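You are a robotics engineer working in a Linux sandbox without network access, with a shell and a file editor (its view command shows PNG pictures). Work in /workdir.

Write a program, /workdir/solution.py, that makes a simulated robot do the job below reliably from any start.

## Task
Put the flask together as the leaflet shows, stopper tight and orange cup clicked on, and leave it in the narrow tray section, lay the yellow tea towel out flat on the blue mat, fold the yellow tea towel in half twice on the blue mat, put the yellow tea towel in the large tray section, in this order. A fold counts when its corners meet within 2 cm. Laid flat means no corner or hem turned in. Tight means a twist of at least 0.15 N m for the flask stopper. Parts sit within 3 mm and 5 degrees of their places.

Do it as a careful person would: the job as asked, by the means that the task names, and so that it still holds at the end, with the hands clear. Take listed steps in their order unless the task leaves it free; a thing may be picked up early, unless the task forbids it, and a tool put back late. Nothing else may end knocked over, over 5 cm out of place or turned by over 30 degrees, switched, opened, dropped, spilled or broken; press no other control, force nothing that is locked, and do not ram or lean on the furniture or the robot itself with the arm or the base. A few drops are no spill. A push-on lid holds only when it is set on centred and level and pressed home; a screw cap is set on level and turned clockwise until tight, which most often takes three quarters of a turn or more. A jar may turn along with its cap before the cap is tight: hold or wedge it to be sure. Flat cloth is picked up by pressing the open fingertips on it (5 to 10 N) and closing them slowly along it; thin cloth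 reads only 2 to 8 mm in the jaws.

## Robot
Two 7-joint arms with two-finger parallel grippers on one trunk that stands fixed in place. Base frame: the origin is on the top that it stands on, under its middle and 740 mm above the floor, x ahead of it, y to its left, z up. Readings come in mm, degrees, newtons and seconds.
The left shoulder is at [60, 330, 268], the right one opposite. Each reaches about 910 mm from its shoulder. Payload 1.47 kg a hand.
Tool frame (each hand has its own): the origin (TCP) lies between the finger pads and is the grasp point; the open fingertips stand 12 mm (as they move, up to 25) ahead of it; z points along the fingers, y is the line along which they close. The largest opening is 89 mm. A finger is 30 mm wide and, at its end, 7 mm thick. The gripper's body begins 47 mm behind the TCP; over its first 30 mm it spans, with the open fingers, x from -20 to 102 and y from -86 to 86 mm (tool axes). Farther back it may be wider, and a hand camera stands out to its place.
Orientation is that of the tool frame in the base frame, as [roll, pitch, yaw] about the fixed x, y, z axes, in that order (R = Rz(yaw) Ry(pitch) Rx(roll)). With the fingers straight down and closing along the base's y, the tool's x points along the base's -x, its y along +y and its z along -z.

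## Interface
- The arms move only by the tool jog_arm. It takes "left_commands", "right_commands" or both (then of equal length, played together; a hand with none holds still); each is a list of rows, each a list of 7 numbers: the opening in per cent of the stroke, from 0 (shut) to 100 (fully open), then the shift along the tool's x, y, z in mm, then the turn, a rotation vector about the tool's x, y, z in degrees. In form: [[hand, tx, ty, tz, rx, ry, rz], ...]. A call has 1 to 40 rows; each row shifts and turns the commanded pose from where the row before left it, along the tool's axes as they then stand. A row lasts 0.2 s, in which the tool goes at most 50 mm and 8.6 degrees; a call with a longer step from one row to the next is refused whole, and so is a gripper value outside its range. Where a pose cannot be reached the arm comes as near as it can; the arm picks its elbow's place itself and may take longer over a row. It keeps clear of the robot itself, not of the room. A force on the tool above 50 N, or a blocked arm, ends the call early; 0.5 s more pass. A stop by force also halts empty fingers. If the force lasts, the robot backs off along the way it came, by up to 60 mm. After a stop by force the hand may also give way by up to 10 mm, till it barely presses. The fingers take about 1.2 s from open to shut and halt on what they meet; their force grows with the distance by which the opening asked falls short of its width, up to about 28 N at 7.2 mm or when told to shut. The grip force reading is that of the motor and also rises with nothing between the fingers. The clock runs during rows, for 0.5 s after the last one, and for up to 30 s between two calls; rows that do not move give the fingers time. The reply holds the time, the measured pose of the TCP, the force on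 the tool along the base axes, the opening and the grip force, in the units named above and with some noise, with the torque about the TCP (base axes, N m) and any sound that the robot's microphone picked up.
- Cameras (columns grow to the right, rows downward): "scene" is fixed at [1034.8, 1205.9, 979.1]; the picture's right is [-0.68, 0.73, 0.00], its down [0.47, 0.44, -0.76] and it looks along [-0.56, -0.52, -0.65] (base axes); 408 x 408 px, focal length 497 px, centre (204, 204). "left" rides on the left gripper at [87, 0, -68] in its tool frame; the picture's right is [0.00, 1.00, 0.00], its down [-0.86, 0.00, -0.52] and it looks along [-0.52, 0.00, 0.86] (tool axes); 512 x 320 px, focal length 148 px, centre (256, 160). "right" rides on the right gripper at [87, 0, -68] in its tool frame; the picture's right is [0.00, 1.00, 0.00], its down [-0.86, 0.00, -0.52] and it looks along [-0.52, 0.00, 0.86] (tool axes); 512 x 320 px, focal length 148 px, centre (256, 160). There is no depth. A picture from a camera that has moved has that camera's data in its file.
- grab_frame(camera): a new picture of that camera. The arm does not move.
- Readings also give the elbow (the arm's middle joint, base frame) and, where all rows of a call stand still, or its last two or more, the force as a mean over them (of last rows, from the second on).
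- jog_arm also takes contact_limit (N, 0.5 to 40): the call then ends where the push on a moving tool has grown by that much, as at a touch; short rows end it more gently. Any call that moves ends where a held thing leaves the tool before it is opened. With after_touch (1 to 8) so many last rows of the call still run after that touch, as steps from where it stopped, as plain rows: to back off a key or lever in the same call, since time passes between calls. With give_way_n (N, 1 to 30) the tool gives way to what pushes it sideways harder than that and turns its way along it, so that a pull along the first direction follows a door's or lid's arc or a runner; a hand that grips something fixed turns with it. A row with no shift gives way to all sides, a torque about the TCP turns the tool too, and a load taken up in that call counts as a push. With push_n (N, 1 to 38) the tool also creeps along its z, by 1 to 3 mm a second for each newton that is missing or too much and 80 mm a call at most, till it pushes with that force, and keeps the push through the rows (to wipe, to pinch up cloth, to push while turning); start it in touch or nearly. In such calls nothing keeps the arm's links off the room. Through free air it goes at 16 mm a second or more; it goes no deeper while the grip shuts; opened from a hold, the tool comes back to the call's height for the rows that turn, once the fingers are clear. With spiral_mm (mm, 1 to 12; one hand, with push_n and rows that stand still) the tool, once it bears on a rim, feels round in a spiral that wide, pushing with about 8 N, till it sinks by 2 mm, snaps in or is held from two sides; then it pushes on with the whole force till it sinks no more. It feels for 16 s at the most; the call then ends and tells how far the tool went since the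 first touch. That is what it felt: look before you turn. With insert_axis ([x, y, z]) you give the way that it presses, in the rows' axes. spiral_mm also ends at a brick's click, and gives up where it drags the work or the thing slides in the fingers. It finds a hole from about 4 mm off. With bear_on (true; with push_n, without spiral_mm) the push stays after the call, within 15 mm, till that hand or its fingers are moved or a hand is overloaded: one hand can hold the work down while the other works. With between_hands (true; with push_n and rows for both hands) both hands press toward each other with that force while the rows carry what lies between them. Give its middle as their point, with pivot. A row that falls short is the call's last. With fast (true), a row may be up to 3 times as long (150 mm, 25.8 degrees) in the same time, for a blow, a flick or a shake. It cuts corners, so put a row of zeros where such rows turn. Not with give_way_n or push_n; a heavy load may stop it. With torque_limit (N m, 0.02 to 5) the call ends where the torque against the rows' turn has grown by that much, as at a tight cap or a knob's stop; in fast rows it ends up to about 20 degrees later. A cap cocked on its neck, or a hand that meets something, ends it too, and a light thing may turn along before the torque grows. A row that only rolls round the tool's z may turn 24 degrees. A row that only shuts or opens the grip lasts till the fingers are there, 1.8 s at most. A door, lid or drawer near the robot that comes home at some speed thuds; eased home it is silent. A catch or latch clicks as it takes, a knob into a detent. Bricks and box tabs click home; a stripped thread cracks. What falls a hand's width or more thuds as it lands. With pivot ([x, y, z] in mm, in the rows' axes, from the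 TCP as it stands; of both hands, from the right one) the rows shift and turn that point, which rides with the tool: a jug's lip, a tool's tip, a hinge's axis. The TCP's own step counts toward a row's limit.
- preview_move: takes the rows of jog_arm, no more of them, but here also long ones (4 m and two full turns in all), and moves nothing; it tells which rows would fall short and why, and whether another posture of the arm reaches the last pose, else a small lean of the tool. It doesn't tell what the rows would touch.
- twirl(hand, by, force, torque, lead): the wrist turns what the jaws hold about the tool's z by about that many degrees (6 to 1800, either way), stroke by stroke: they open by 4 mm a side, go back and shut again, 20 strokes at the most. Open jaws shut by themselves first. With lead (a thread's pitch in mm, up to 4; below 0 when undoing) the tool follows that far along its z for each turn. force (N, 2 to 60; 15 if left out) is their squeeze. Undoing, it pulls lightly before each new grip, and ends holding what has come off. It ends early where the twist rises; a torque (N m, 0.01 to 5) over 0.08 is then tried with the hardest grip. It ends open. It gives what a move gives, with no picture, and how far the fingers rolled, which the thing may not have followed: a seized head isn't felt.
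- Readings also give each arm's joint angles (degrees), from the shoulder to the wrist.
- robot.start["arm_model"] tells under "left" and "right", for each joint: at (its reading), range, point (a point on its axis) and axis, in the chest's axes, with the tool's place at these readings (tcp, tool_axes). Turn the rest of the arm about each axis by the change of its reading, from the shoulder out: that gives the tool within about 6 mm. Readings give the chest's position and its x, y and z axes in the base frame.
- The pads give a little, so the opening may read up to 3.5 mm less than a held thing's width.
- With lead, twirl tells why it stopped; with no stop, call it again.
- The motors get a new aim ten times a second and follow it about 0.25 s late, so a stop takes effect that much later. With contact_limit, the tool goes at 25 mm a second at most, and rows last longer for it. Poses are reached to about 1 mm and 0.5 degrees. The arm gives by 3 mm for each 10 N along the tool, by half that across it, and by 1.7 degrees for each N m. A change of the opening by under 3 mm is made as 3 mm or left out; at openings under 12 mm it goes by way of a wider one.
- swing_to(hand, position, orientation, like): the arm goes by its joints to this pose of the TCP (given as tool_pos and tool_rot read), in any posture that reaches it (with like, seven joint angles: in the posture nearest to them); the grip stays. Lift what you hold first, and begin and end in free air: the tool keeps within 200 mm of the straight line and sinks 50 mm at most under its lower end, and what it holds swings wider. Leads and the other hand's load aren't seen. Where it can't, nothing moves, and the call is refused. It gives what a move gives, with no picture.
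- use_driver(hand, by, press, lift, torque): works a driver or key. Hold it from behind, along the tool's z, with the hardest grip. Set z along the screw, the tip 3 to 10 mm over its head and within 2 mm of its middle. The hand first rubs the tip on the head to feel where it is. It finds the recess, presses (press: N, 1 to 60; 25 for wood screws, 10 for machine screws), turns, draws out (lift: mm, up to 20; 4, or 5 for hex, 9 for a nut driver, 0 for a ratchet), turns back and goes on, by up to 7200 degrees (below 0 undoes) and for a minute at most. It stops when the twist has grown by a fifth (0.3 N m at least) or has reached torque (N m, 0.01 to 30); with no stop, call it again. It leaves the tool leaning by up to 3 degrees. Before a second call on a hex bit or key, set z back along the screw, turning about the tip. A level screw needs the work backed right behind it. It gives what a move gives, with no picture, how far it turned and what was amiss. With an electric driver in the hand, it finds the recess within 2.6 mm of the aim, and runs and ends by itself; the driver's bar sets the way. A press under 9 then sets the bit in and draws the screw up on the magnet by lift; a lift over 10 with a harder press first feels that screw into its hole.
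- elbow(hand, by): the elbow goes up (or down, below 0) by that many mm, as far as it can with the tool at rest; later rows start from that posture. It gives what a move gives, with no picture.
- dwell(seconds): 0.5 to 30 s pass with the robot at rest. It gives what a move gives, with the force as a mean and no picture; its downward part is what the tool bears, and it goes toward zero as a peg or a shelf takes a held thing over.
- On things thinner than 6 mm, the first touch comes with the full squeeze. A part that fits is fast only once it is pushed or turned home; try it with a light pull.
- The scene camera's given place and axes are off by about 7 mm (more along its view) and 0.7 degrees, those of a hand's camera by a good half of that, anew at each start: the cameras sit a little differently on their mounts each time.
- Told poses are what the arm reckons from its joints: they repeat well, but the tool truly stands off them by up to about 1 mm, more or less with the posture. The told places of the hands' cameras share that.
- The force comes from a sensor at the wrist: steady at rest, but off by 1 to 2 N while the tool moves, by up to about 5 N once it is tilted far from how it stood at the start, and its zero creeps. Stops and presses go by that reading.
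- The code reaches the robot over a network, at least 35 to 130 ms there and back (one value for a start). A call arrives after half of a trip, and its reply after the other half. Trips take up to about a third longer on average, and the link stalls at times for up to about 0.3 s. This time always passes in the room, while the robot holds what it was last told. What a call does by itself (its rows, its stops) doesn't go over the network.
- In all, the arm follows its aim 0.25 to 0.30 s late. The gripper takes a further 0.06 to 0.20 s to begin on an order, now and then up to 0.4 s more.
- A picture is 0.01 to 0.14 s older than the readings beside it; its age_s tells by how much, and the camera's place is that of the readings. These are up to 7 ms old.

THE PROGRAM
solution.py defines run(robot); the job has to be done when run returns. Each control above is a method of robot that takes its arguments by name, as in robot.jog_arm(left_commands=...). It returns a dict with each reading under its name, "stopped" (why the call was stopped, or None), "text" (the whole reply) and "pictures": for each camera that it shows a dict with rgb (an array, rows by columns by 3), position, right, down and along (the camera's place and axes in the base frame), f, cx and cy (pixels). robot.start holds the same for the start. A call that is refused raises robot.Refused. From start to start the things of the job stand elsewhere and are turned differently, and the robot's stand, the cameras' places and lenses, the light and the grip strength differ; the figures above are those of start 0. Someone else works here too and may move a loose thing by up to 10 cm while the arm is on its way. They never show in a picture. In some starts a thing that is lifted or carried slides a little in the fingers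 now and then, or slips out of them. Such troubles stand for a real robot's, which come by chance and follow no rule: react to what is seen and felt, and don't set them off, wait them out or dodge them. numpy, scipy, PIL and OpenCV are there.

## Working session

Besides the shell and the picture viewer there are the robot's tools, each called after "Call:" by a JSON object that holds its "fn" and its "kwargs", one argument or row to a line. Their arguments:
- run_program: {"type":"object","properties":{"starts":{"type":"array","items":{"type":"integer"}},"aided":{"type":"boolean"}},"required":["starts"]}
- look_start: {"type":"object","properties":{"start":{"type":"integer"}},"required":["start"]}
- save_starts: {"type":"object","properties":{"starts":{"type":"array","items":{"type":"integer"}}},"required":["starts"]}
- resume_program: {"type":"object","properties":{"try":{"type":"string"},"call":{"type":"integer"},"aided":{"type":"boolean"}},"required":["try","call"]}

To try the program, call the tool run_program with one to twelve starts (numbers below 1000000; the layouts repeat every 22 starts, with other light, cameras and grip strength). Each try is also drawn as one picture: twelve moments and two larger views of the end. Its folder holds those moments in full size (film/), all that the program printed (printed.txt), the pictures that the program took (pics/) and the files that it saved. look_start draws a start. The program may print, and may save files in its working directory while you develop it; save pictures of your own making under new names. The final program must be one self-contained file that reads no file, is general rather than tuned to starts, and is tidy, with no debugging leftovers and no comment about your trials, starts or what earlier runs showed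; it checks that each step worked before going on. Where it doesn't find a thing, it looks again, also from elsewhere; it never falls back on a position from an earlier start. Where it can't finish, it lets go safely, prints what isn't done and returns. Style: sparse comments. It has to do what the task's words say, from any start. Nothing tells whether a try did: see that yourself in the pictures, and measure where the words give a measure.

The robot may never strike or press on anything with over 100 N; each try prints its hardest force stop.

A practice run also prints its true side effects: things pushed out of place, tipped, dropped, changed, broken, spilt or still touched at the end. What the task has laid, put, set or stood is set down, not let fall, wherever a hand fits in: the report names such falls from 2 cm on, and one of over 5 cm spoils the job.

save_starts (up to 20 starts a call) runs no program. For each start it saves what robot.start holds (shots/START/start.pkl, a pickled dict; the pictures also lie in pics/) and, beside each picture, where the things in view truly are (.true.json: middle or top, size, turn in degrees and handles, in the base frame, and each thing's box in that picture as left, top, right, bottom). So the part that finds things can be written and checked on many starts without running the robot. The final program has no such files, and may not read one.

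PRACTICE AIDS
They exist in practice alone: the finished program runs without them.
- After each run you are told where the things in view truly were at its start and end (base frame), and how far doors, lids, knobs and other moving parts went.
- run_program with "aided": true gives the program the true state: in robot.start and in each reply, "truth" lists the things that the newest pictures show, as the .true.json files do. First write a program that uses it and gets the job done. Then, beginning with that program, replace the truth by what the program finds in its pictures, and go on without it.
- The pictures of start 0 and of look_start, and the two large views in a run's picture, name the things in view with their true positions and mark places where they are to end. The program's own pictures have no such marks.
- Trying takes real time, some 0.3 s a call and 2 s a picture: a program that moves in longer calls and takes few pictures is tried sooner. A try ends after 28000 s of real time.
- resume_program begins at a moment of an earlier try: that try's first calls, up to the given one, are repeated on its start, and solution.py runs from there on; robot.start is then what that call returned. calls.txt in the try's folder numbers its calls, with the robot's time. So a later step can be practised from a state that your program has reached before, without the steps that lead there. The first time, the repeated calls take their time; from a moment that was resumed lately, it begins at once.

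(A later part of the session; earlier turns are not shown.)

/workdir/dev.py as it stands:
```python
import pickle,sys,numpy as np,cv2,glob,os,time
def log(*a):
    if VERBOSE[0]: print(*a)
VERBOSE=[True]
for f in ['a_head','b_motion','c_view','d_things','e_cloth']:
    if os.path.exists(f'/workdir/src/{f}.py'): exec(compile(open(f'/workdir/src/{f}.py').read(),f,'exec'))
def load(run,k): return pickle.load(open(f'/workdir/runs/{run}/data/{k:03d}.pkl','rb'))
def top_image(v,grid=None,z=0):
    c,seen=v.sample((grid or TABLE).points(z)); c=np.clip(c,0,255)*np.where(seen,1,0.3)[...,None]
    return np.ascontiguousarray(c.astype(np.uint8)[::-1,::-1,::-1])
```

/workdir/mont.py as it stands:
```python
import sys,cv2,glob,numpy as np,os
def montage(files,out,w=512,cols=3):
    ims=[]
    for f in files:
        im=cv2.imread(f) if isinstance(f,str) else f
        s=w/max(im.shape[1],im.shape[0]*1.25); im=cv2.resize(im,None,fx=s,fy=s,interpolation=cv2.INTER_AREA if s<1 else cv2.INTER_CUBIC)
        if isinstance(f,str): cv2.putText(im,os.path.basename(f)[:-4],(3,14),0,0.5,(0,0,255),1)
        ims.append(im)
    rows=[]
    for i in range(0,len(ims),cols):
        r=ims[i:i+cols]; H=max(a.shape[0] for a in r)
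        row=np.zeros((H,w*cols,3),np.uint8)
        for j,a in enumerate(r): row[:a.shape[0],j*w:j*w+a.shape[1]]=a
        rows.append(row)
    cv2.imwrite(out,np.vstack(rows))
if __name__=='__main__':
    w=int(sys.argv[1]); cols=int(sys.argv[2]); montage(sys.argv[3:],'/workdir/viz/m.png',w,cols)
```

```bash
cd /workdir; cat src/d_things.py src/e_cloth.py src/f_bench.py
```

```text
# ---------------------------------------------------------------- flask parts and tray

class Part(NamedTuple):
    """An upright round part, in mm."""
    name: str
    tinted: Callable
    width: float
    height: float
    rims: tuple         # radii of the circles that its top shows
    depth: float        # how far down the fingertips take it
    set_on: float       # its top above the flask's foot when it is let go
    home: float         # its top above the flask's foot when it is in place


def is_grey(warm, red):
    return (np.abs(warm) < 0.35) & (np.abs(red) < 0.2)


def is_green(warm, red):
    return (red < -0.2) & (warm > red)


def is_orange(warm, red):
    return (red > 0.15) & (red > 0.45 * warm)


BODY = Part('flask body', is_green, 58, 136, (12.5, 15.5), 56, 136, 136)
STRAINER = Part('strainer', is_grey, 22, 42, (9.0, 11.3), 18, 156, 146)
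STOPPER = Part('stopper', is_grey, 39, 31, (18.5,), 22, 156, 149)
WHITE_CUP = Part('white cup', is_grey, 47, 40, (22.0,), 26, 157, 157)
ORANGE_CUP = Part('orange cup', is_orange, 58, 52, (27.5,), 32, 169, 164)
FLASK = ORANGE_CUP._replace(name='flask', height=164, depth=56)
PARTS = BODY, ORANGE_CUP, WHITE_CUP, STOPPER, STRAINER


def roundness(view, grid, z, radius, width):
    """How well the edges seen at height z run along a circle about each cell (-1 to 1), and where it is seen."""
    colours, seen = view.sample(grid.points(z))
    logs = cv2.GaussianBlur(np.log(colours), (0, 0), 0.7 * width / grid.cell)
    dx, dy = np.gradient(logs, grid.cell, axis=(0, 1))
    weight = seen / ((dx * dx + dy * dy).sum(2) + (0.06 / width) ** 2)
    steps = np.arange(-int((radius + 3 * width) / grid.cell), int((radius + 3 * width) / grid.cell) + 1) * grid.cell
    x, y = np.meshgrid(steps, steps, indexing='ij')
    ring = np.exp(-0.5 * ((np.hypot(x, y) - radius) / width) ** 2)
    ring /= ring.sum()
    angle = 2 * np.arctan2(y, x)
    score = (cv2.filter2D((dx * dx - dy * dy).sum(2) * weight, -1, ring * np.cos(angle))
             + cv2.filter2D(2 * (dx * dy).sum(2) * weight, -1, ring * np.sin(angle)))
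    return score, cv2.filter2D(seen.astype(float), -1, ring)


def peak(grid, score):
    i, j = np.unravel_index(np.argmax(score), score.shape)
    near = score[max(i - 1, 0):i + 2, max(j - 1, 0):j + 2]
    shift = np.zeros(2)
    if near.shape == (3, 3):
        for axis, (a, b, c) in enumerate((near[:, 1], near[1, :])):
            shift[axis] = 0.5 * (a - c) / min(a - 2 * b + c, -1e-9)
    return grid.place((i, j) + shift), float(score[i, j])


def part_map(views, part, grid):
    rim = np.mean(part.rims)
    scores, seen = zip(*[roundness(view, grid, part.height, rim, 1.6) for view in views])
    score = sum(scores) / np.maximum(sum(seen), 1.5)
    tint = vote(views, part.tinted, 0.3 * part.height if part is BODY else part.height, grid)
    tint = ndimage.uniform_filter(tint, int(1.3 * rim / grid.cell))
    return score * np.clip(tint / 0.5, 0.2, 1)


def find_parts(views, parts, taken=()):
    """Where each part most likely stands; `taken` lists (place, radius) where none can be."""
    places, taken = {}, list(taken)
    for part in parts:
        score = part_map(views, part, TABLE)
        for xy, radius in taken:
            score[TABLE.within(xy, radius + part.width / 2 - 4)] = 0
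        xy, best = peak(TABLE, score)
        log('part', part.name, xy.round(1), round(best, 2))
        if best > 0.3:
            places[part] = xy
            taken.append((xy, part.width / 2))
    return places


def find_top(view, part, near, z):
    """The middle of a part's top circle close to a guess, or None."""
    grid = Grid(near - 60, near + 60, 0.6)
    score = np.mean([roundness(view, grid, z, rim, 0.8)[0] for rim in part.rims], axis=0)
    xy, best = peak(grid, np.where(grid.within(near, 12), score, 0))
    log('top', part.name, xy.round(1), round(best, 2))
    return xy if best > 0.3 and dist(xy, near) < 11 else None


TRAY_SIZE, TRAY_HEIGHT, TRAY_FLOOR = np.array([345.0, 220.0]), 28, 6
NARROW_AT, DIVIDER_AT, LARGE_AT = -127, -85, 42


def is_brown(warm, red):
    return (warm > 0.2) & (red > 0.1) & (red > 0.42 * warm)


def large_section(tray):
    return Box(tray.world((LARGE_AT, 0)), (248, 208), tray.yaw)


def find_tray(views, earlier=None):
    """The tray, turned so that its first axis runs from the narrow section to the large one."""
    brown = np.minimum(vote(views, is_brown, 0), vote(views, is_brown, TRAY_HEIGHT))
    outline = TABLE.outline(morph(morph(brown > 0.7, cv2.MORPH_CLOSE, 3), cv2.MORPH_OPEN, 25))
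    if len(outline) < 300:
        raise Trouble('the tray is not in sight')
    rough = Box.around(outline)

    def misfit(pose):
        return Box(pose[:2], pose[3:], pose[2]).outside(outline)

    first = np.r_[rough.centre, rough.yaw + (0 if rough.size[0] > rough.size[1] else 90), TRAY_SIZE]
    pose = optimize.least_squares(misfit, first, loss='cauchy').x
    if np.abs(pose[3:] - TRAY_SIZE).max() > 25:
        raise Trouble('the tray is partly hidden')
    trays = [Box(pose[:2], TRAY_SIZE, pose[2] + flip) for flip in (0, 180)]
    log('tray', pose.round(1), [divider_contrast(views, tray) for tray in trays])
    return max(trays, key=lambda tray: tray.axes[0] @ earlier.axes[0] if earlier else divider_contrast(views, tray))


def divider_contrast(views, tray):
    local = Grid((DIVIDER_AT - 20, -80), (DIVIDER_AT + 20, 80), 2.0)
    points = np.dstack([tray.world(local.xy), local.points(TRAY_HEIGHT)[..., 2]])
    spreads = [np.ptp(np.log(colours).mean((1, 2))) for colours, seen in (view.sample(points) for view in views)
               if seen.all()]
    return float(np.mean(spreads)) if spreads else 0.0


# ---------------------------------------------------------------- the towel in pictures

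def is_cream(warm, red):
    return (warm > 0.1) & (red < 0.42 * warm + 0.03) & (red > -0.05)


def towel_mask(view, mat, z=3, grid=TABLE):
    colours, seen = view.sample(grid.points(z))
    warm, red = chroma(colours)
    yellow = morph(is_yellow(warm, red) & seen & (grid.xy[..., 1] < 925), cv2.MORPH_OPEN, 1)
    pale = is_cream(warm, red) | ((mat.outside(grid.xy) < -6) & (warm > 0) & (red > -0.05))
    near = morph(yellow, cv2.MORPH_DILATE, round(16 / grid.cell))
    mask = morph(morph(yellow, cv2.MORPH_CLOSE, round(9 / grid.cell)) | (pale & near & seen), cv2.MORPH_OPEN, 1)
    labels, count = ndimage.label(mask)
    if not count:
        return mask
    sizes = ndimage.sum(yellow, labels, range(1, count + 1))
    return ndimage.binary_fill_holes(labels == 1 + np.argmax(sizes))


class Shape:
    """The towel's silhouette on the table."""

    def __init__(self, view, mat, z=3):
        self.mask = towel_mask(view, mat, z)
        self.cells = TABLE.xy[self.mask]
        self.outline = TABLE.outline(self.mask)
        if len(self.cells) < 500:
            raise Trouble('the towel is not in sight')
        self.centre = self.cells.mean(0)
        self.area = len(self.cells) * TABLE.cell ** 2
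        self.box = Box.around(self.outline)

    def inward(self, xy, radius=55):
        """The heading from a point of the outline into the cloth."""
        return heading(self.cells[np.linalg.norm(self.cells - xy, axis=1) < radius].mean(0) - xy)

    def corners(self, radius=36, sharpest=0.37):
        """Points of the outline with little cloth about them."""
        kernel = disc(round(radius / TABLE.cell)).astype(np.float32)
        cover = cv2.filter2D(self.mask.astype(np.float32), -1, kernel / kernel.sum(), borderType=cv2.BORDER_CONSTANT)
        cover = cover[tuple(np.round((self.outline - TABLE.low) / TABLE.cell).astype(int).T)]
        found = []
        for i in np.argsort(cover):
            if cover[i] < sharpest and all(dist(self.outline[i], xy) > 45 for xy in found):
                found.append(self.outline[i])
        return found

    def farthest(self, xy):
        return self.outline[np.argmax(np.linalg.norm(self.outline - xy, axis=1))]

    def extreme(self, toward):
        return self.outline[np.argmax(self.outline @ np.asarray(toward, float))]

    def corner(self, signs):
        """The cloth's corner that belongs to a corner of its box."""
        return self.extreme(np.asarray(signs) @ self.box.axes)

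    def gap(self, signs):
        """How much cloth is missing at a corner of the box."""
        return float((self.box.corner(signs) - self.corner(signs)) @ unit(np.asarray(signs) @ self.box.axes))


# ---------------------------------------------------------------- the work place

PARK = at((330, -120), 300), down(50)
LEFT_VIEWS = [((330, 600, 260), 90), ((350, 620, 260), 0), ((330, 600, 240), -90), ((345, 380, 360), 0)]
RIGHT_VIEWS = [((350, 130, 240), 90), ((350, 130, 300), 0), ((380, 100, 200), -70)]


class Bench:
    """The arms with their cameras, and where the mat and the tray are."""

    def __init__(self, robot):
        self.arms = Arms(robot)
        self.lens = {LEFT: Lens(), RIGHT: Lens(), "scene": Lens()}
        self.mat = self.tray = None

    def look(self, hand):
        return View(self.arms.picture(hand), self.lens[hand])

    def tour(self, hand, poses, shift=(0, 0, 0)):
        views = []
        for pos, yaw in poses:
            self.arms.rise(hand, 240 if self.arms.pos(hand)[0] > 200 else 330)
            self.arms.swing(hand, np.add(pos, shift), down(yaw))
            views.append(self.look(hand))
        return views

    def park(self):
        self.arms.rise(RIGHT, 170)
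        self.arms.swing(RIGHT, *PARK)

    def survey(self):
        """Look the table over with both hands and true up their cameras; gives the left hand's views."""
        views = self.tour(LEFT, LEFT_VIEWS[:2])
        others = self.tour(RIGHT, RIGHT_VIEWS)
        self.park()
        views += self.tour(LEFT, LEFT_VIEWS[2:])
        close = self.tour(LEFT, [((400, 400, 180), 130)])
        balance(views)
        balance(others)
        self.mat = calibrate(views + close, rough_mat(views), learn_mat=True)
        calibrate(others, self.mat, learn_mat=False)
        self.tray = find_tray(views)
        return views

    def check_tray(self):
        """Look whether the tray has been moved; a new place counts once two looks agree on it."""
        places = [self.tray]
        for attempt in range(4):
            try:
                tray = find_tray(self.tour(LEFT, LEFT_VIEWS[:2], shift=(0, 60 - 30 * attempt, 15 * attempt)), self.tray)
            except Trouble:
                continue
            for place in places:
                if dist(tray.centre, place.centre) < 12 and abs(wrap(tray.yaw - place.yaw)) < 6:
                    self.tray = place
                    return
            places.append(tray)
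```

```bash
cd /workdir; cat src/g_flask.py src/r_main.py src/z_dev.py; cat g.sh sp.sh show.py t_mask.py
```

```text
# ---------------------------------------------------------------- the flask

HOLD_HEADING, HOLD_HEIGHT = 100.0, 65.0
WORK_YAW = HOLD_HEADING - 180
CLEAR = 235         # TCP height at which an empty hand passes over the flask


class FlaskWork:
    """The left hand builds the flask on a free spot while the right hand holds its body."""

    def __init__(self, bench, views):
        self.bench, self.arms = bench, bench.arms
        self.places = find_parts(views, PARTS)
        self.loose = list(PARTS)
        self.spot = self.neck = None
        self.foot = 0.0
        self.in_hand = np.zeros(3)
        self.towel = TABLE.xy[towel_mask(views[-1], bench.mat)]

    def free_spot(self):
        things = np.vstack([self.towel[::7], *self.places.values()])
        low = self.bench.mat.corner((0, -1))[1]

        def room(xy):
            hand = xy - np.outer(np.arange(0, 200, 20), direction(HOLD_HEADING))
            return min(np.linalg.norm(things[:, None] - hand, axis=2).min(), 120) - 0.2 * dist(xy, (435, low + 140))

        return max((np.array([x, y]) for x in (420, 435, 470) for y in np.arange(low + 90, 300, 15)), key=room)

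    def inspect(self, part, near, top):
        """Two pictures half a turn apart give a top's middle in line with the tool; None if it is not there."""
        arms, found = self.arms, []
        outward = arms.outward(LEFT, near)
        now = wrap(heading(arms.rot(LEFT)[:, 0]) - arms.outward(LEFT, arms.pos(LEFT)))
        if arms.width(LEFT) < 60:
            arms.set_grip({LEFT: 89})
        for side in (90, -90) if now > 0 else (-90, 90):
            arms.travel(LEFT, at(near, top + 90), down(outward + side), over=CLEAR)
            found.append(find_top(self.bench.look(LEFT), part, near, top))
            if found[-1] is None:
                return None
        tr(part)
        return np.mean(found, axis=0) if dist(*found) < 12 else None

    def locate(self, part):
        for attempt in range(4):
            if part in self.places:
                xy = self.inspect(part, self.places[part], part.height)
                if xy is not None:
                    self.places[part] = xy
                    return xy
            views = self.bench.tour(LEFT, LEFT_VIEWS, shift=(25 * attempt, -30 * attempt, 0))
            self.places = find_parts(views, self.loose, [] if self.neck is None else [(self.neck, 45)])
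            for other in self.loose: tr(other)
        raise Trouble(f'the {part.name} was not found')

    def grasp_yaw(self, part, xy, opening):
        """The turn of the hand that leaves its fingers most room."""
        def room(yaw):
            tips = np.array([xy + direction(yaw + 90) * side * (opening / 2 + out) + direction(yaw) * along
                             for side in (-1, 1) for out in (0, 12) for along in (-15, 0, 15)])
            gaps = [np.linalg.norm(tips - place, axis=1).min() - other.width / 2
                    for other, place in self.places.items() if other is not part]
            return min(14, self.bench.tray.outside(tips).min(), *gaps) - 0.02 * abs(yaw)
        return 0 if part is BODY else max(range(-70, 101, 10), key=room)

    def holds(self, part):
        return abs(self.arms.width(LEFT) - part.width + 1) < 4

    def grasp(self, part, top, yaw, opening):
        arms = self.arms
        arms.swing(LEFT, at(top, top[2] + 40), down(yaw))
        arms.set_grip({LEFT: opening})
        if not arms.feel(LEFT, top[2] - part.depth + fingers(part.width), 4):
            arms.set_grip({LEFT: 0})
            if self.holds(part):
                self.in_hand = arms.rot(LEFT).T @ (top - arms.pos(LEFT)) * (1, 0, 1)
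                return True
            arms.set_grip({LEFT: opening})
        log('grasp failed', part.name)
        arms.rise(LEFT, top[2] + 90)
        return False

    def pick(self, part):
        for _ in range(4):
            xy = self.locate(part)
            opening = min(part.width + 24, 89)
            if self.grasp(part, at(xy, part.height), self.grasp_yaw(part, xy, opening), opening):
                return
        raise Trouble(f'the {part.name} could not be gripped')

    def carry(self, part, top, yaw):
        """Bring the held part's top to a place, over the other things; tell whether it is still held."""
        arms, rot = self.arms, down(yaw)
        goal = top - rot @ self.in_hand
        over = max(goal[2], 85 + part.height + self.in_hand[2])
        arms.rise(LEFT, over)
        if self.holds(part):
            arms.swing(LEFT, at(goal, over), rot)
        if self.holds(part) and over > goal[2]:
            arms.go(LEFT, goal, step=25, hold=1)
        if not self.holds(part): log('slipped', part.name, arms.pos(LEFT))
        return self.holds(part)

    def top_held(self):
        return self.arms.pos(LEFT)[2] - self.in_hand[2]

    def let_go(self, part):
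        self.arms.set_grip({LEFT: min(part.width + 20, 89)})
        self.arms.shift([LEFT], UP * (45 - self.in_hand[2]), step=25)

    def stand(self, part, xy, floor, yaw):
        """Carry the held part to a place and stand it there."""
        if not self.carry(part, at(xy, floor + part.height + 40), yaw):
            return False
        self.arms.feel(LEFT, floor + part.height + self.in_hand[2] - 6, 4)
        log('stand', part.name, self.top_held() - part.height - floor)
        held = self.holds(part)
        self.let_go(part)
        return held

    def hold_pose(self, back, z):
        along = at(direction(HOLD_HEADING), 0)
        return at(self.spot, z) - along * back, frame(along, UP)

    def set_up(self):
        """Stand the body on a free spot and take it in the right hand."""
        arms = self.arms
        self.spot = self.free_spot()
        self.foot = 1.0 if self.bench.mat.outside(self.spot) < 25 else 0.0
        for _ in range(4):
            self.pick(BODY)
            if self.stand(BODY, self.spot, self.foot, WORK_YAW):
                self.places[BODY] = self.spot
                if dist(self.locate(BODY), self.spot) < 20:
                    break
        else:
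            raise Trouble('the flask body could not be stood on a free spot')
        self.spot = self.places.pop(BODY)
        self.loose.remove(BODY)
        arms.swing(RIGHT, *self.hold_pose(200, 210))
        arms.go(RIGHT, *self.hold_pose(75, HOLD_HEIGHT), step=30)
        arms.go(RIGHT, *self.hold_pose(6, HOLD_HEIGHT), step=5, contact_limit=5)
        arms.set_grip({RIGHT: 0})
        if abs(arms.width(RIGHT) - BODY.width) > 5:
            raise Trouble('the right hand missed the flask')
        self.neck = self.inspect(BODY, self.spot, self.foot + BODY.height)
        if self.neck is None:
            raise Trouble('the neck of the flask was not found')

    def set_on(self, part, stack):
        """Fetch a part and lower it onto the flask, whose top is at `stack`."""
        arms = self.arms
        for _ in range(4):
            self.pick(part)
            if self.carry(part, at(self.neck, self.foot + stack + part.height + 14), WORK_YAW):
                break
        else:
            raise Trouble(f'the {part.name} keeps slipping away')
        goal = self.foot + part.set_on
        arms.feel(LEFT, goal + self.in_hand[2] - (0 if part is STRAINER else 4), 8, step=3)
        log('set on', part.name, self.top_held() - goal)
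        for _ in range(2):
            if self.top_held() > goal + 5:
                arms.push(LEFT, 9, spiral_mm=4)
                log('set on spiral', part.name, self.top_held() - goal)

    def press(self, part, force):
        """Press on the flask's top with the shut fingertips; tell whether the part is home."""
        arms = self.arms
        arms.go(LEFT, at(self.neck, self.foot + part.set_on + 45), down(WORK_YAW))
        arms.set_grip({LEFT: 0})
        arms.feel(LEFT, self.foot + part.home + 18, 2)
        if force:
            arms.push(LEFT, force)
        top = arms.tips(LEFT)[2] - self.foot
        log('press', part.name, top, top - part.home)
        arms.shift([LEFT], UP * 35)
        return abs(top - part.home) < 2.5

    def screw(self):
        """Turn the held stopper until it is tight."""
        arms = self.arms
        arms.push(LEFT, 8)
        for _ in range(3):
            arms.call('twirl', {LEFT: None}, hand=LEFT, by=1000, force=28, torque=0.3, lead=3)
            log('twirl', arms.state['stopped'])
            if 'torque asked for' in arms.state['text']:
                return
        raise Trouble('the stopper does not come tight')

    def fit(self, part, stack):
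        self.set_on(part, stack)
        if part is STOPPER:
            self.screw()
        if part is ORANGE_CUP:
            self.arms.push(LEFT, 14)
        self.let_go(part)
        if not self.press(part, 26 if part is ORANGE_CUP else 0):
            raise Trouble(f'the {part.name} does not sit in its place')
        self.loose.remove(part)
        self.places.pop(part, None)

    def stow(self):
        arms, bench = self.arms, self.bench
        bench.check_tray()
        arms.set_grip({LEFT: 82})
        arms.rise(LEFT, CLEAR + 30)
        arms.swing(LEFT, at(self.neck, CLEAR + 30), down(WORK_YAW))
        if not self.grasp(FLASK, at(self.neck, self.foot + FLASK.height), WORK_YAW, 82):
            raise Trouble('the flask could not be gripped')
        arms.set_grip({RIGHT: 89})
        arms.move({RIGHT: [self.hold_pose(75, HOLD_HEIGHT), self.hold_pose(200, 210)]}, step=30)
        arms.swing(RIGHT, *PARK)
        place = bench.tray.world((NARROW_AT, 0))
        if not self.stand(FLASK, place, TRAY_FLOOR, 0) or self.inspect(FLASK, place, TRAY_FLOOR + FLASK.height) is None:
            raise Trouble('the flask does not stand in the narrow section')
        for part in PARTS: tr(part)

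    def run(self):
        self.set_up()
        stack = BODY.height
        for part in STRAINER, STOPPER, WHITE_CUP, ORANGE_CUP:
            self.fit(part, stack)
            stack = part.home
        self.stow()


def run(robot):
    bench = Bench(robot)
    try:
        FlaskWork(bench, bench.survey()).run()
    except (Trouble, robot.Refused) as why:
        print('Flask:', why)
        return
    try:
        TowelWork(bench).run()
    except (Trouble, robot.Refused) as why:
        print('Towel:', why)

# ---- dev only
import time, pickle
T0 = time.time()
import os
LOG = open('trace.txt', 'a')
START = int(os.getcwd().split('start')[-1].split('_')[0]) if 'start' in os.getcwd() else 0
def log(*a):
    print(*a, file=LOG, flush=True)
def load_chains():
    s = pickle.load(open('/workdir/shots/1/start.pkl', 'rb'))
    return {h: Chain(s['arm_model'][h], np.array(s['chest position'])) for h in (LEFT, RIGHT)}
NCALL = [0]
def trace(arms, name, args):
    s = arms.state
    NCALL[0] += 1
    hands = [h for h in (LEFT, RIGHT) if h + '_commands' in args or args.get('hand') == h] or [LEFT, RIGHT]
    known = ('t:', 'left_', 'right_', 'chest', 'left joints allow', 'right joints allow', 'stops so far', 'hardest press', 'the left forearm leant XX')
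    extra = [l for l in s['text'].split('\n') if not l.startswith(known)]
    opts = {k: v for k, v in args.items() if not k.endswith('_commands') and k not in ('hand', 'position', 'orientation', 'like')}
    line = '  [%d|%.1f|%.0f] %s %s' % (NCALL[0], s['t'], time.time() - T0, name, opts or '')
    for h in hands:
        line += ' %s p%s r%s F%s M%s w%.1f g%.0f q%s' % (h[0].upper(), s[h + '_tool_pos'], [round(v) for v in s[h + '_tool_rot']], s[h + '_force'], s[h + '_moment'][2], s[h + '_grip_width'], s[h + '_grasp_force'], [round(v) for v in s[h + '_joint angles']])
    log(line.replace(', ', ','), [e[:150] for e in extra] or '')

TRUTH = {}
NPIC = [0]
def record(arms, camera, reply, tag=''):
    seen = {t['name']: t for t in reply.get('truth', [])}
    TRUTH.update(seen)
    arms.truth = TRUTH
    os.makedirs('data', exist_ok=True)
    NPIC[0] += 1
    NCALL[0] += 1
    keep = {k: v for k, v in reply.items() if k not in ('pictures', 'text', 'truth')}
    pickle.dump(dict(camera=camera, picture=reply['pictures'][camera], truth=dict(TRUTH), seen=list(seen), state=keep), open('data/%03d.pkl' % NPIC[0], 'wb'))
    log('  PIC', NPIC[0], camera, 'call', NCALL[0])
TNAME = {'strainer': 'tea strainer', 'stopper': 'flask stopper', 'flask': 'orange cup'}
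def tr(part):
    t = TRUTH.get(TNAME.get(part.name, part.name))
    if t: log('   TRUTH', part.name, t['centre'], t['tilt'], t['yaw'], t['foot_top_z'])
def tw():
    t = TRUTH.get('yellow tea towel')
    if t:
        c = np.array(t['own_corners'])
        log('   TOWEL', [[int(v) for v in k] for k in c], t['lies_open'], t['top_z'], 'd', [round(dist(c[i, :2], c[j, :2])) for i in range(4) for j in range(i)])
def near_corner(xy):
    t = TRUTH.get('yellow tea towel')
    if not t: return None
    d = [dist(c[:2], xy) for c in t['own_corners']]
    return 'c%d@%d' % (np.argmin(d), min(d))

def restore(bench, run):
    """Calibration of an earlier try, for resumed runs."""
    cache = f'/workdir/runs/{run}/bench.pkl'
    if not os.path.exists(cache):
        ds = [pickle.load(open(f'/workdir/runs/{run}/data/{k:03d}.pkl', 'rb')) for k in range(1, 9)]
        vs = [View(d['picture'], bench.lens[d['camera']]) for d in ds]
        views, others = vs[:2] + vs[5:7], vs[2:5]
        balance(views); balance(others)
        mat = calibrate(views + vs[7:], rough_mat(views), True)
        calibrate(others, mat, False)
        tray = find_tray(views)
        pickle.dump(({h: (l.mount, l.gain) for h, l in bench.lens.items()}, (mat.centre, mat.size, mat.yaw), (tray.centre, tray.size, tray.yaw)), open(cache, 'wb'))
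    lens, mat, tray = pickle.load(open(cache, 'rb'))
    for h, (m, g) in lens.items():
        bench.lens[h].mount, bench.lens[h].gain = m, g
    bench.mat, bench.tray = Box(*mat), Box(*tray)

def claim():
    """A running number, so that calls made together can try different things."""
    n = 0
    while True:
        try:
            os.mkdir(f'/workdir/viz/claim{n}')
            log('VARIANT', n, time.strftime('%H:%M:%S'))
            return n
        except FileExistsError:
            n += 1
#!/bin/bash
# usage: g.sh pattern-from pattern-to runs...
f=$1; t=$2; shift 2
for r in "$@"; do for d in runs/${r}*; do echo "== $d"; sed -n "/$f/,/$t/p" $d/trace.txt | grep -E '^(pinch|length|span|flaps|box|VARIANT|LAY|FLAT|STAGE|left behind|free end|abreast|note)|TOWEL|PIC' | sed 's/array//g; s/np.float64//g; s/[][(),]//g; s/\. / /g; s/  */ /g; s/ call.*//; s/.left./L/g; s/.right./R/g; s/\(\.[0-9][0-9]\)[0-9]*/\1/g' | cut -c1-150 | awk '/PIC/{printf "P%s", $2; next} {print}'; done; done
#!/bin/bash
# spreading history, one line per overview
for r in "$@"; do ./g.sh 'STAGE spread' XXX $r | grep -E '^(==|LAY|box|P|STAGE|FLAT|flaps|length)' | awk '/^LAY/{printf "L%s ", $2; next} /^P/{sub(/ d .*/,""); printf "%s ", $0; next} /^length/{printf "len%d ", $2; next} /^flaps/{printf "flaps%d ", NF/5; next} {print}' | sed 's/TOWEL//; s/\.0 box/ |/; s/  */ /g'; done
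import sys
from dev import *
from mont import montage
# usage: show.py W COLS run:k[:x0,y0,x1,y1] ...
ims=[]
for a in sys.argv[3:]:
    p=a.split(':'); 
    for k in p[1].split(','):
        d=load(p[0],int(k)); im=d['picture']['rgb'][...,::-1]
        if len(p)>2: x0,y0,x1,y1=map(int,p[2].split(',')); im=im[y0:y1,x0:x1]
        elif d['camera']=='scene': im=im[110:300,20:300]
        else: im=im[:200,110:410]
        ims.append(np.ascontiguousarray(im))
montage(ims,'viz/m.png',int(sys.argv[1]),int(sys.argv[2]))
import sys
from dev import *
from mont import montage
VERBOSE[0]=False
def setup(run):
    cache=f'runs/{run}/bench.pkl'
    if not os.path.exists(cache):
        lens={'left':Lens(),'right':Lens()}
        ds=[load(run,k) for k in range(1,9)]
        vs=[View(d['picture'],lens[d['camera']]) for d in ds]
        views,others=vs[:2]+vs[5:7],vs[2:5]
        balance(views); balance(others)
        mat=calibrate(views+vs[7:],rough_mat(views),True); calibrate(others,mat,False); tray=find_tray(views)
        pickle.dump(({h:(l.mount,l.gain) for h,l in lens.items()},(mat.centre,mat.size,mat.yaw),(tray.centre,tray.size,tray.yaw)),open(cache,'wb'))
    lens,mat,tray=pickle.load(open(cache,'rb'))
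    L={}
    for h,(m,g) in lens.items(): L[h]=Lens(); L[h].mount,L[h].gain=m,g
    return L,Box(*mat),Box(*tray)
def view(run,k):
    L,mat,tray=setup(run); d=load(run,k)
    return View(d['picture'],L[d['camera']]),mat,np.array(d['truth']['yellow tea towel']['own_corners'])
def render(run,k,z=3,pad=25):
    v,mat,c=view(run,k); sh=Shape(v,mat,z)
    lo=sh.outline.min(0)-pad; g=Grid(lo,sh.outline.max(0)+pad,1.0)
    im=top_image(v,g,z); H,W=im.shape[:2]
    px=lambda p:(int(round(W-1-(p[1]-lo[1]))),int(round(H-1-(p[0]-lo[0]))))
    for p in sh.outline[::2]: cv2.circle(im,px(p),0,(0,0,255),-1)
    for p in c: cv2.circle(im,px(p),3,(0,255,0),1)
    return im
if __name__=='__main__':
    ims=[]
    for a in sys.argv[3:]:
        p=a.split(':')
        for k in p[1].split(','): ims.append(render(p[0],int(k),int(p[2]) if len(p)>2 else 3))
    montage(ims,'viz/m.png',int(sys.argv[1]),int(sys.argv[2]))
```

```bash
cd /workdir; ./g.sh 'STAGE fold1' XXX 045_start26 045_start27 045_start29 045_start31 045_start32 | cut -c1-140
```

```text
== runs/045_start26
STAGE fold1
pinch L 304 535 24 2.5 'c2@143' R 294 132 23 2.5 'c1@132'
P34 TOWEL 441 117 3 440 120 2 441 557 2 443 549 10 0.51 11.0 d 3 440 437 432 429 8
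box 370 335 156 450 0 0.53 1 3 10 8
STAGE fold2
P35 TOWEL 441 117 3 440 120 2 441 557 2 443 549 10 0.51 11.0 d 3 440 437 432 429 8
box 369 333 154 450 0 0.52 1 4 27 6
P36 TOWEL 441 117 3 440 120 2 441 557 2 443 549 10 0.51 11.0 d 3 440 437 432 429 8
box 369 334 154 440 0 0.50 3 3 7 37
pinch L 365 164 24 8.3 'c1@87'
note 292 121 438 119 369 550.
P37 TOWEL 430 234 133 412 232 119 441 557 2 443 549 10 0.36 147.0 d 18 323 326 315 319 8
P38 TOWEL 433 533 53 429 520 38 441 557 2 443 550 10 0.25 53.0 d 14 25 39 20 33 7
P39 TOWEL 434 574 13 437 539 28 441 557 2 443 550 10 0.26 33.0 d 35 18 18 26 13 7
box 369 456 155 238 1 0.26 15 14 4 9
STAGE stow
P40P41P42P43P44P45P46P47P48 TOWEL 434 574 13 437 539 28 441 557 2 443 550 10 0.26 33.0 d 35 18 18 26 13 7
box 369 455 155 238 2 0.26 14 8 4 9
pinch L 370 411 24 7.9 'c1@144'
P49 TOWEL 425 521 77 417 529 112 432 486 84 433 497 92 0.05 281.0 d 11 36 46 25 36 11
P50 TOWEL 178 875 31 181 862 52 230 886 21 218 886 29 0.06 221.0 d 13 53 55 41 44 12
P51 TOWEL 197 879 14 235 880 30 226 888 7 218 886 12 0.19 69.0 d 38 30 12 22 18 8
P52 TOWEL 197 879 13 235 880 29 226 888 7 217 886 11 0.25 36.0 d 38 30 12 21 19 9
box 324 833 234 155 11 0.25 15 7 22 7
note outside -6.25
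== runs/045_start27
STAGE fold1
pinch L 314 528 23 2.8 'c1@138' R 292 121 23 2.4 'c3@140'
P59 TOWEL 450 552 16 427 554 6 440 125 8 439 120 2 0.51 17.0 d 23 427 429 432 434 5
box 375 337 164 450 0 0.53 3 3 25 7
STAGE fold2
P60 TOWEL 450 552 16 427 554 6 440 125 8 439 120 2 0.51 17.0 d 23 427 429 432 434 5
box 376 332 164 456 0 0.43 1 4 91 11
P61 TOWEL 450 552 16 427 554 6 440 125 8 439 120 2 0.51 17.0 d 23 427 429 432 434 5
box 376 313 159 393 -1 0.37 4 4 13 80
pinch L 366 168 23 5.2 'c2@85'
note 294.01 124.99 438.01 122.99 381.97 544.69
P62 TOWEL 450 552 16 427 554 6 450 245 131 441 233 129 0.36 146.0 d 23 307 310 319 321 15
P63 TOWEL 453 552 14 427 555 5 445 508 18 444 506 35 0.25 38.0 d 26 45 50 47 52 2
P64 TOWEL 455 552 10 427 555 5 443 548 37 452 531 18 0.25 37.0 d 28 13 17 21 35 19
box 377 454 162 232 0 0.26 23 11 7 14
STAGE stow
P65P66P67P68P69P70P71P72P73 TOWEL 455 552 10 427 555 5 443 548 37 452 531 18 0.25 37.0 d 28 13 17 21 35 19
box 377 458 162 240 0 0.27 24 17 6 14
pinch L 377 413 25 13.2 'c3@139'
P74 TOWEL 447 493 80 426 499 84 412 525 57 447 535 110 0.06 273.0 d 22 47 30 42 42 36
P75 TOWEL 251 900 19 251 877 23 224 869 12 210 895 50 0.06 212.0 d 23 41 28 41 45 30
P76 TOWEL 268 903 15 265 877 9 224 861 17 266 894 12 0.21 61.0 d 26 61 44 9 17 53
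P77 TOWEL 268 902 16 265 877 9 224 861 17 267 894 12 0.26 45.0 d 25 60 44 8 17 54
box 344 824 243 167 3 0.26 5 27 31 20
note outside 1.83
== runs/045_start29
STAGE fold1
pinch L 297 495 25 2.7 'c3@125' R 300 91 22 2.7 'c0@144'
P45 TOWEL 440 62 2 438 82 8 422 505 16 449 493 2 0.52 17.0 d 20 443 423 431 411 30
box 373 288 165 452 0 0.54 2 3 13 19
STAGE fold2
P46 TOWEL 440 62 2 438 82 8 422 505 16 449 493 2 0.52 17.0 d 20 443 423 431 411 30
box 372 284 163 449 0 0.48 3 3 35 15
P47 TOWEL 440 62 2 438 82 8 422 505 16 449 493 2 0.52 17.0 d 20 443 423 431 411 30
box 373 291 165 454 0 0.53 7 1 12 30
pinch L 365 116 23 5.9 'c1@80'
note 290.01 76.99 438.01 66.99 375.94 484.69
P48 TOWEL 411 159 138 423 172 136 422 505 16 449 493 2 0.38 149.0 d 18 346 333 336 322 30
P49 TOWEL 442 449 39 443 453 27 420 504 17 449 493 2 0.28 39.0 d 4 59 56 45 40 31
P50 TOWEL 445 470 30 446 465 18 421 505 17 449 493 2 0.28 30.0 d 5 42 47 23 28 30
box 376 392 161 235 1 0.28 5 3 6 18
STAGE stow
P51P52P53P54P55P56P57P58P59 TOWEL 445 470 30 446 465 18 421 505 17 449 493 2 0.28 30.0 d 5 42 47 23 28 30
box 376 394 162 234 1 0.28 5 5 4 20
pinch L 376 352 25 11.1 'c1@133'
P60 TOWEL 446 465 97 431 461 89 435 441 53 427 421 50 0.07 268.0 d 16 26 20 48 40 22
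P61 TOWEL 221 850 37 227 834 28 253 836 9 275 815 7 0.08 206.0 d 17 35 26 64 52 30
P62 TOWEL 248 849 25 249 831 20 248 840 13 284 812 7 0.2 55.0 d 18 9 9 52 40 46
P63 TOWEL 246 849 26 248 831 20 247 840 12 284 812 7 0.22 49.0 d 18 9 9 53 41 46
box 331 780 212 161 3 0.24 5 19 9 6
note outside -5.45
== runs/045_start31
STAGE fold1
pinch L 315 526 24 2.5 'c2@141' R 315 128 23 2.8 'c0@131'
P32 TOWEL 449 115 2 450 120 8 447 551 8 448 550 5 0.5 16.0 d 5 436 431 435 430 1
box 378 335 161 447 0 0.53 4 5 10 12
STAGE fold2
P33 TOWEL 449 115 2 450 120 8 447 551 8 448 550 5 0.5 16.0 d 5 436 431 435 430 1
box 377 333 158 446 0 0.51 1 6 34 10
P34 TOWEL 449 115 2 450 120 8 447 551 8 448 550 5 0.5 16.0 d 5 436 431 435 430 1
box 379 338 159 443 0 0.51 5 3 8 31
pinch L 373 166 24 6.5 'c1@89'
note 300.01 124.99 446.01 118.99 374.96 544.69
P35 TOWEL 427 228 119 434 227 139 447 551 8 448 550 5 0.35 148.0 d 7 324 324 323 323 1
P36 TOWEL 443 494 25 447 517 35 447 551 8 448 550 5 0.26 36.0 d 23 57 34 56 33 1
P37 TOWEL 444 535 25 449 542 9 447 551 8 448 550 5 0.26 25.0 d 9 16 9 16 8 1
box 380 442 154 221 1 0.26 4 3 4 10
STAGE stow
P38P39P40P41P42P43P44P45P46 TOWEL 444 535 25 449 542 9 447 551 8 448 550 5 0.26 25.0 d 9 16 9 16 8 1
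box 379 442 155 220 1 0.26 6 3 3 8
pinch L 381 406 25 11.2 'c0@143'
P47 TOWEL 440 535 101 443 519 97 448 500 82 438 491 74 0.06 271.0 d 16 36 20 44 28 13
P48 TOWEL 176 861 40 189 869 34 206 878 19 220 873 12 0.06 213.0 d 15 34 19 46 31 15
P49 TOWEL 222 881 23 228 886 11 239 888 11 238 877 7 0.18 62.0 d 8 18 11 16 13 11
P50 TOWEL 222 881 23 228 886 11 239 888 12 238 877 7 0.22 37.0 d 8 18 11 16 13 11
box 319 820 204 161 7 0.23 12 10 16 4
note outside -19.14
== runs/045_start32
STAGE fold1
pinch L 305 484 25 2.3 'c0@138' R 294 78 23 2.3 'c3@144'
P39 TOWEL 440 506 2 441 504 8 442 68 8 441 69 7 0.5 12.0 d 2 438 436 437 435 1
box 369 287 158 450 0 0.53 4 3 7 8
STAGE fold2
P40 TOWEL 440 506 2 441 504 8 442 68 8 441 69 7 0.5 12.0 d 2 438 436 437 435 1
box 369 286 154 440 0 0.50 14 1 30 6
P41 TOWEL 440 506 2 441 504 8 442 68 8 441 69 7 0.5 12.0 d 2 438 436 437 435 1
box 370 291 157 451 0 0.51 5 3 8 39
pinch L 366 117 23 5.1 'c3@89'
note 292 75 440 71 368 497.
P42 TOWEL 440 506 2 441 504 8 435 188 153 430 185 147 0.36 153.0 d 2 318 316 321 319 6
P43 TOWEL 440 506 2 440 504 8 442 478 37 437 471 37 0.26 42.0 d 2 28 26 35 33 9
P44 TOWEL 440 506 2 441 504 7 444 495 15 440 490 14 0.26 22.0 d 2 12 9 16 14 6
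box 370 396 156 220 0 0.26 4 4 3 7
STAGE stow
P45P46P47P48P49P50P51P52P53 TOWEL 440 506 2 441 504 7 444 495 15 440 490 14 0.26 22.0 d 2 12 9 16 14 6
box 370 396 156 220 0 0.26 6 1 3 7
pinch L 370 361 25 10.9 'c3@146'
P54 TOWEL 430 437 68 432 446 73 440 463 91 440 473 99 0.07 269.0 d 9 28 19 37 28 10
P55 TOWEL 227 808 7 218 810 12 198 817 28 186 818 37 0.06 209.0 d 9 30 21 42 33 12
P56 TOWEL 240 812 7 233 818 7 213 821 7 209 817 8 0.2 58.0 d 9 28 20 31 24 6
P57 TOWEL 240 812 7 233 818 7 212 821 7 209 817 8 0.23 36.0 d 9 29 21 31 24 5
box 305 751 205 164 3 0.24 8 14 11 8
note outside -19.00
```

```bash
cd /workdir; for r in 26 31 32; do echo == $r; awk '/^  \[/{split($1,a,/[][|]/); c=a[2]; t=a[3]; w=a[4]} /^(STAGE|LAY|FLAT)/{print $0, c, t, w} END{print "end", c,t,w}' runs/045_start$r/trace.txt; done; python3 show.py 500 3 045_start32:54,55,56,57 045_start31:49,50
```

```text
== 26
STAGE spread 152 334.4 571
LAY 1 197 429.0 775
LAY -1 218 468.0 855
LAY 1 238 508.7 949
LAY -1 259 549.9 1041
FLAT 269 569.9 1097
STAGE fold1 269 569.9 1097
STAGE fold2 287 608.2 1190
STAGE stow 307 637.0 1249
end 343 690.1 1375
== 31
STAGE spread 153 330.0 538
LAY 1 198 419.2 737
LAY -1 219 461.2 836
FLAT 229 480.8 883
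STAGE fold1 229 480.8 883
STAGE fold2 247 519.1 978
STAGE stow 267 551.0 1068
end 303 601.5 1188
== 32
STAGE spread 153 337.7 576
LAY 1 246 530.4 1059
LAY -1 267 574.5 1163
LAY 1 287 614.8 1260
LAY -1 308 658.1 1356
LAY 1 328 698.7 1439
LAY -1 349 735.5 1515
FLAT 359 757.0 1568
STAGE fold1 359 757.0 1568
STAGE fold2 377 791.8 1651
STAGE stow 397 821.1 1720
end 433 874.0 1849
```

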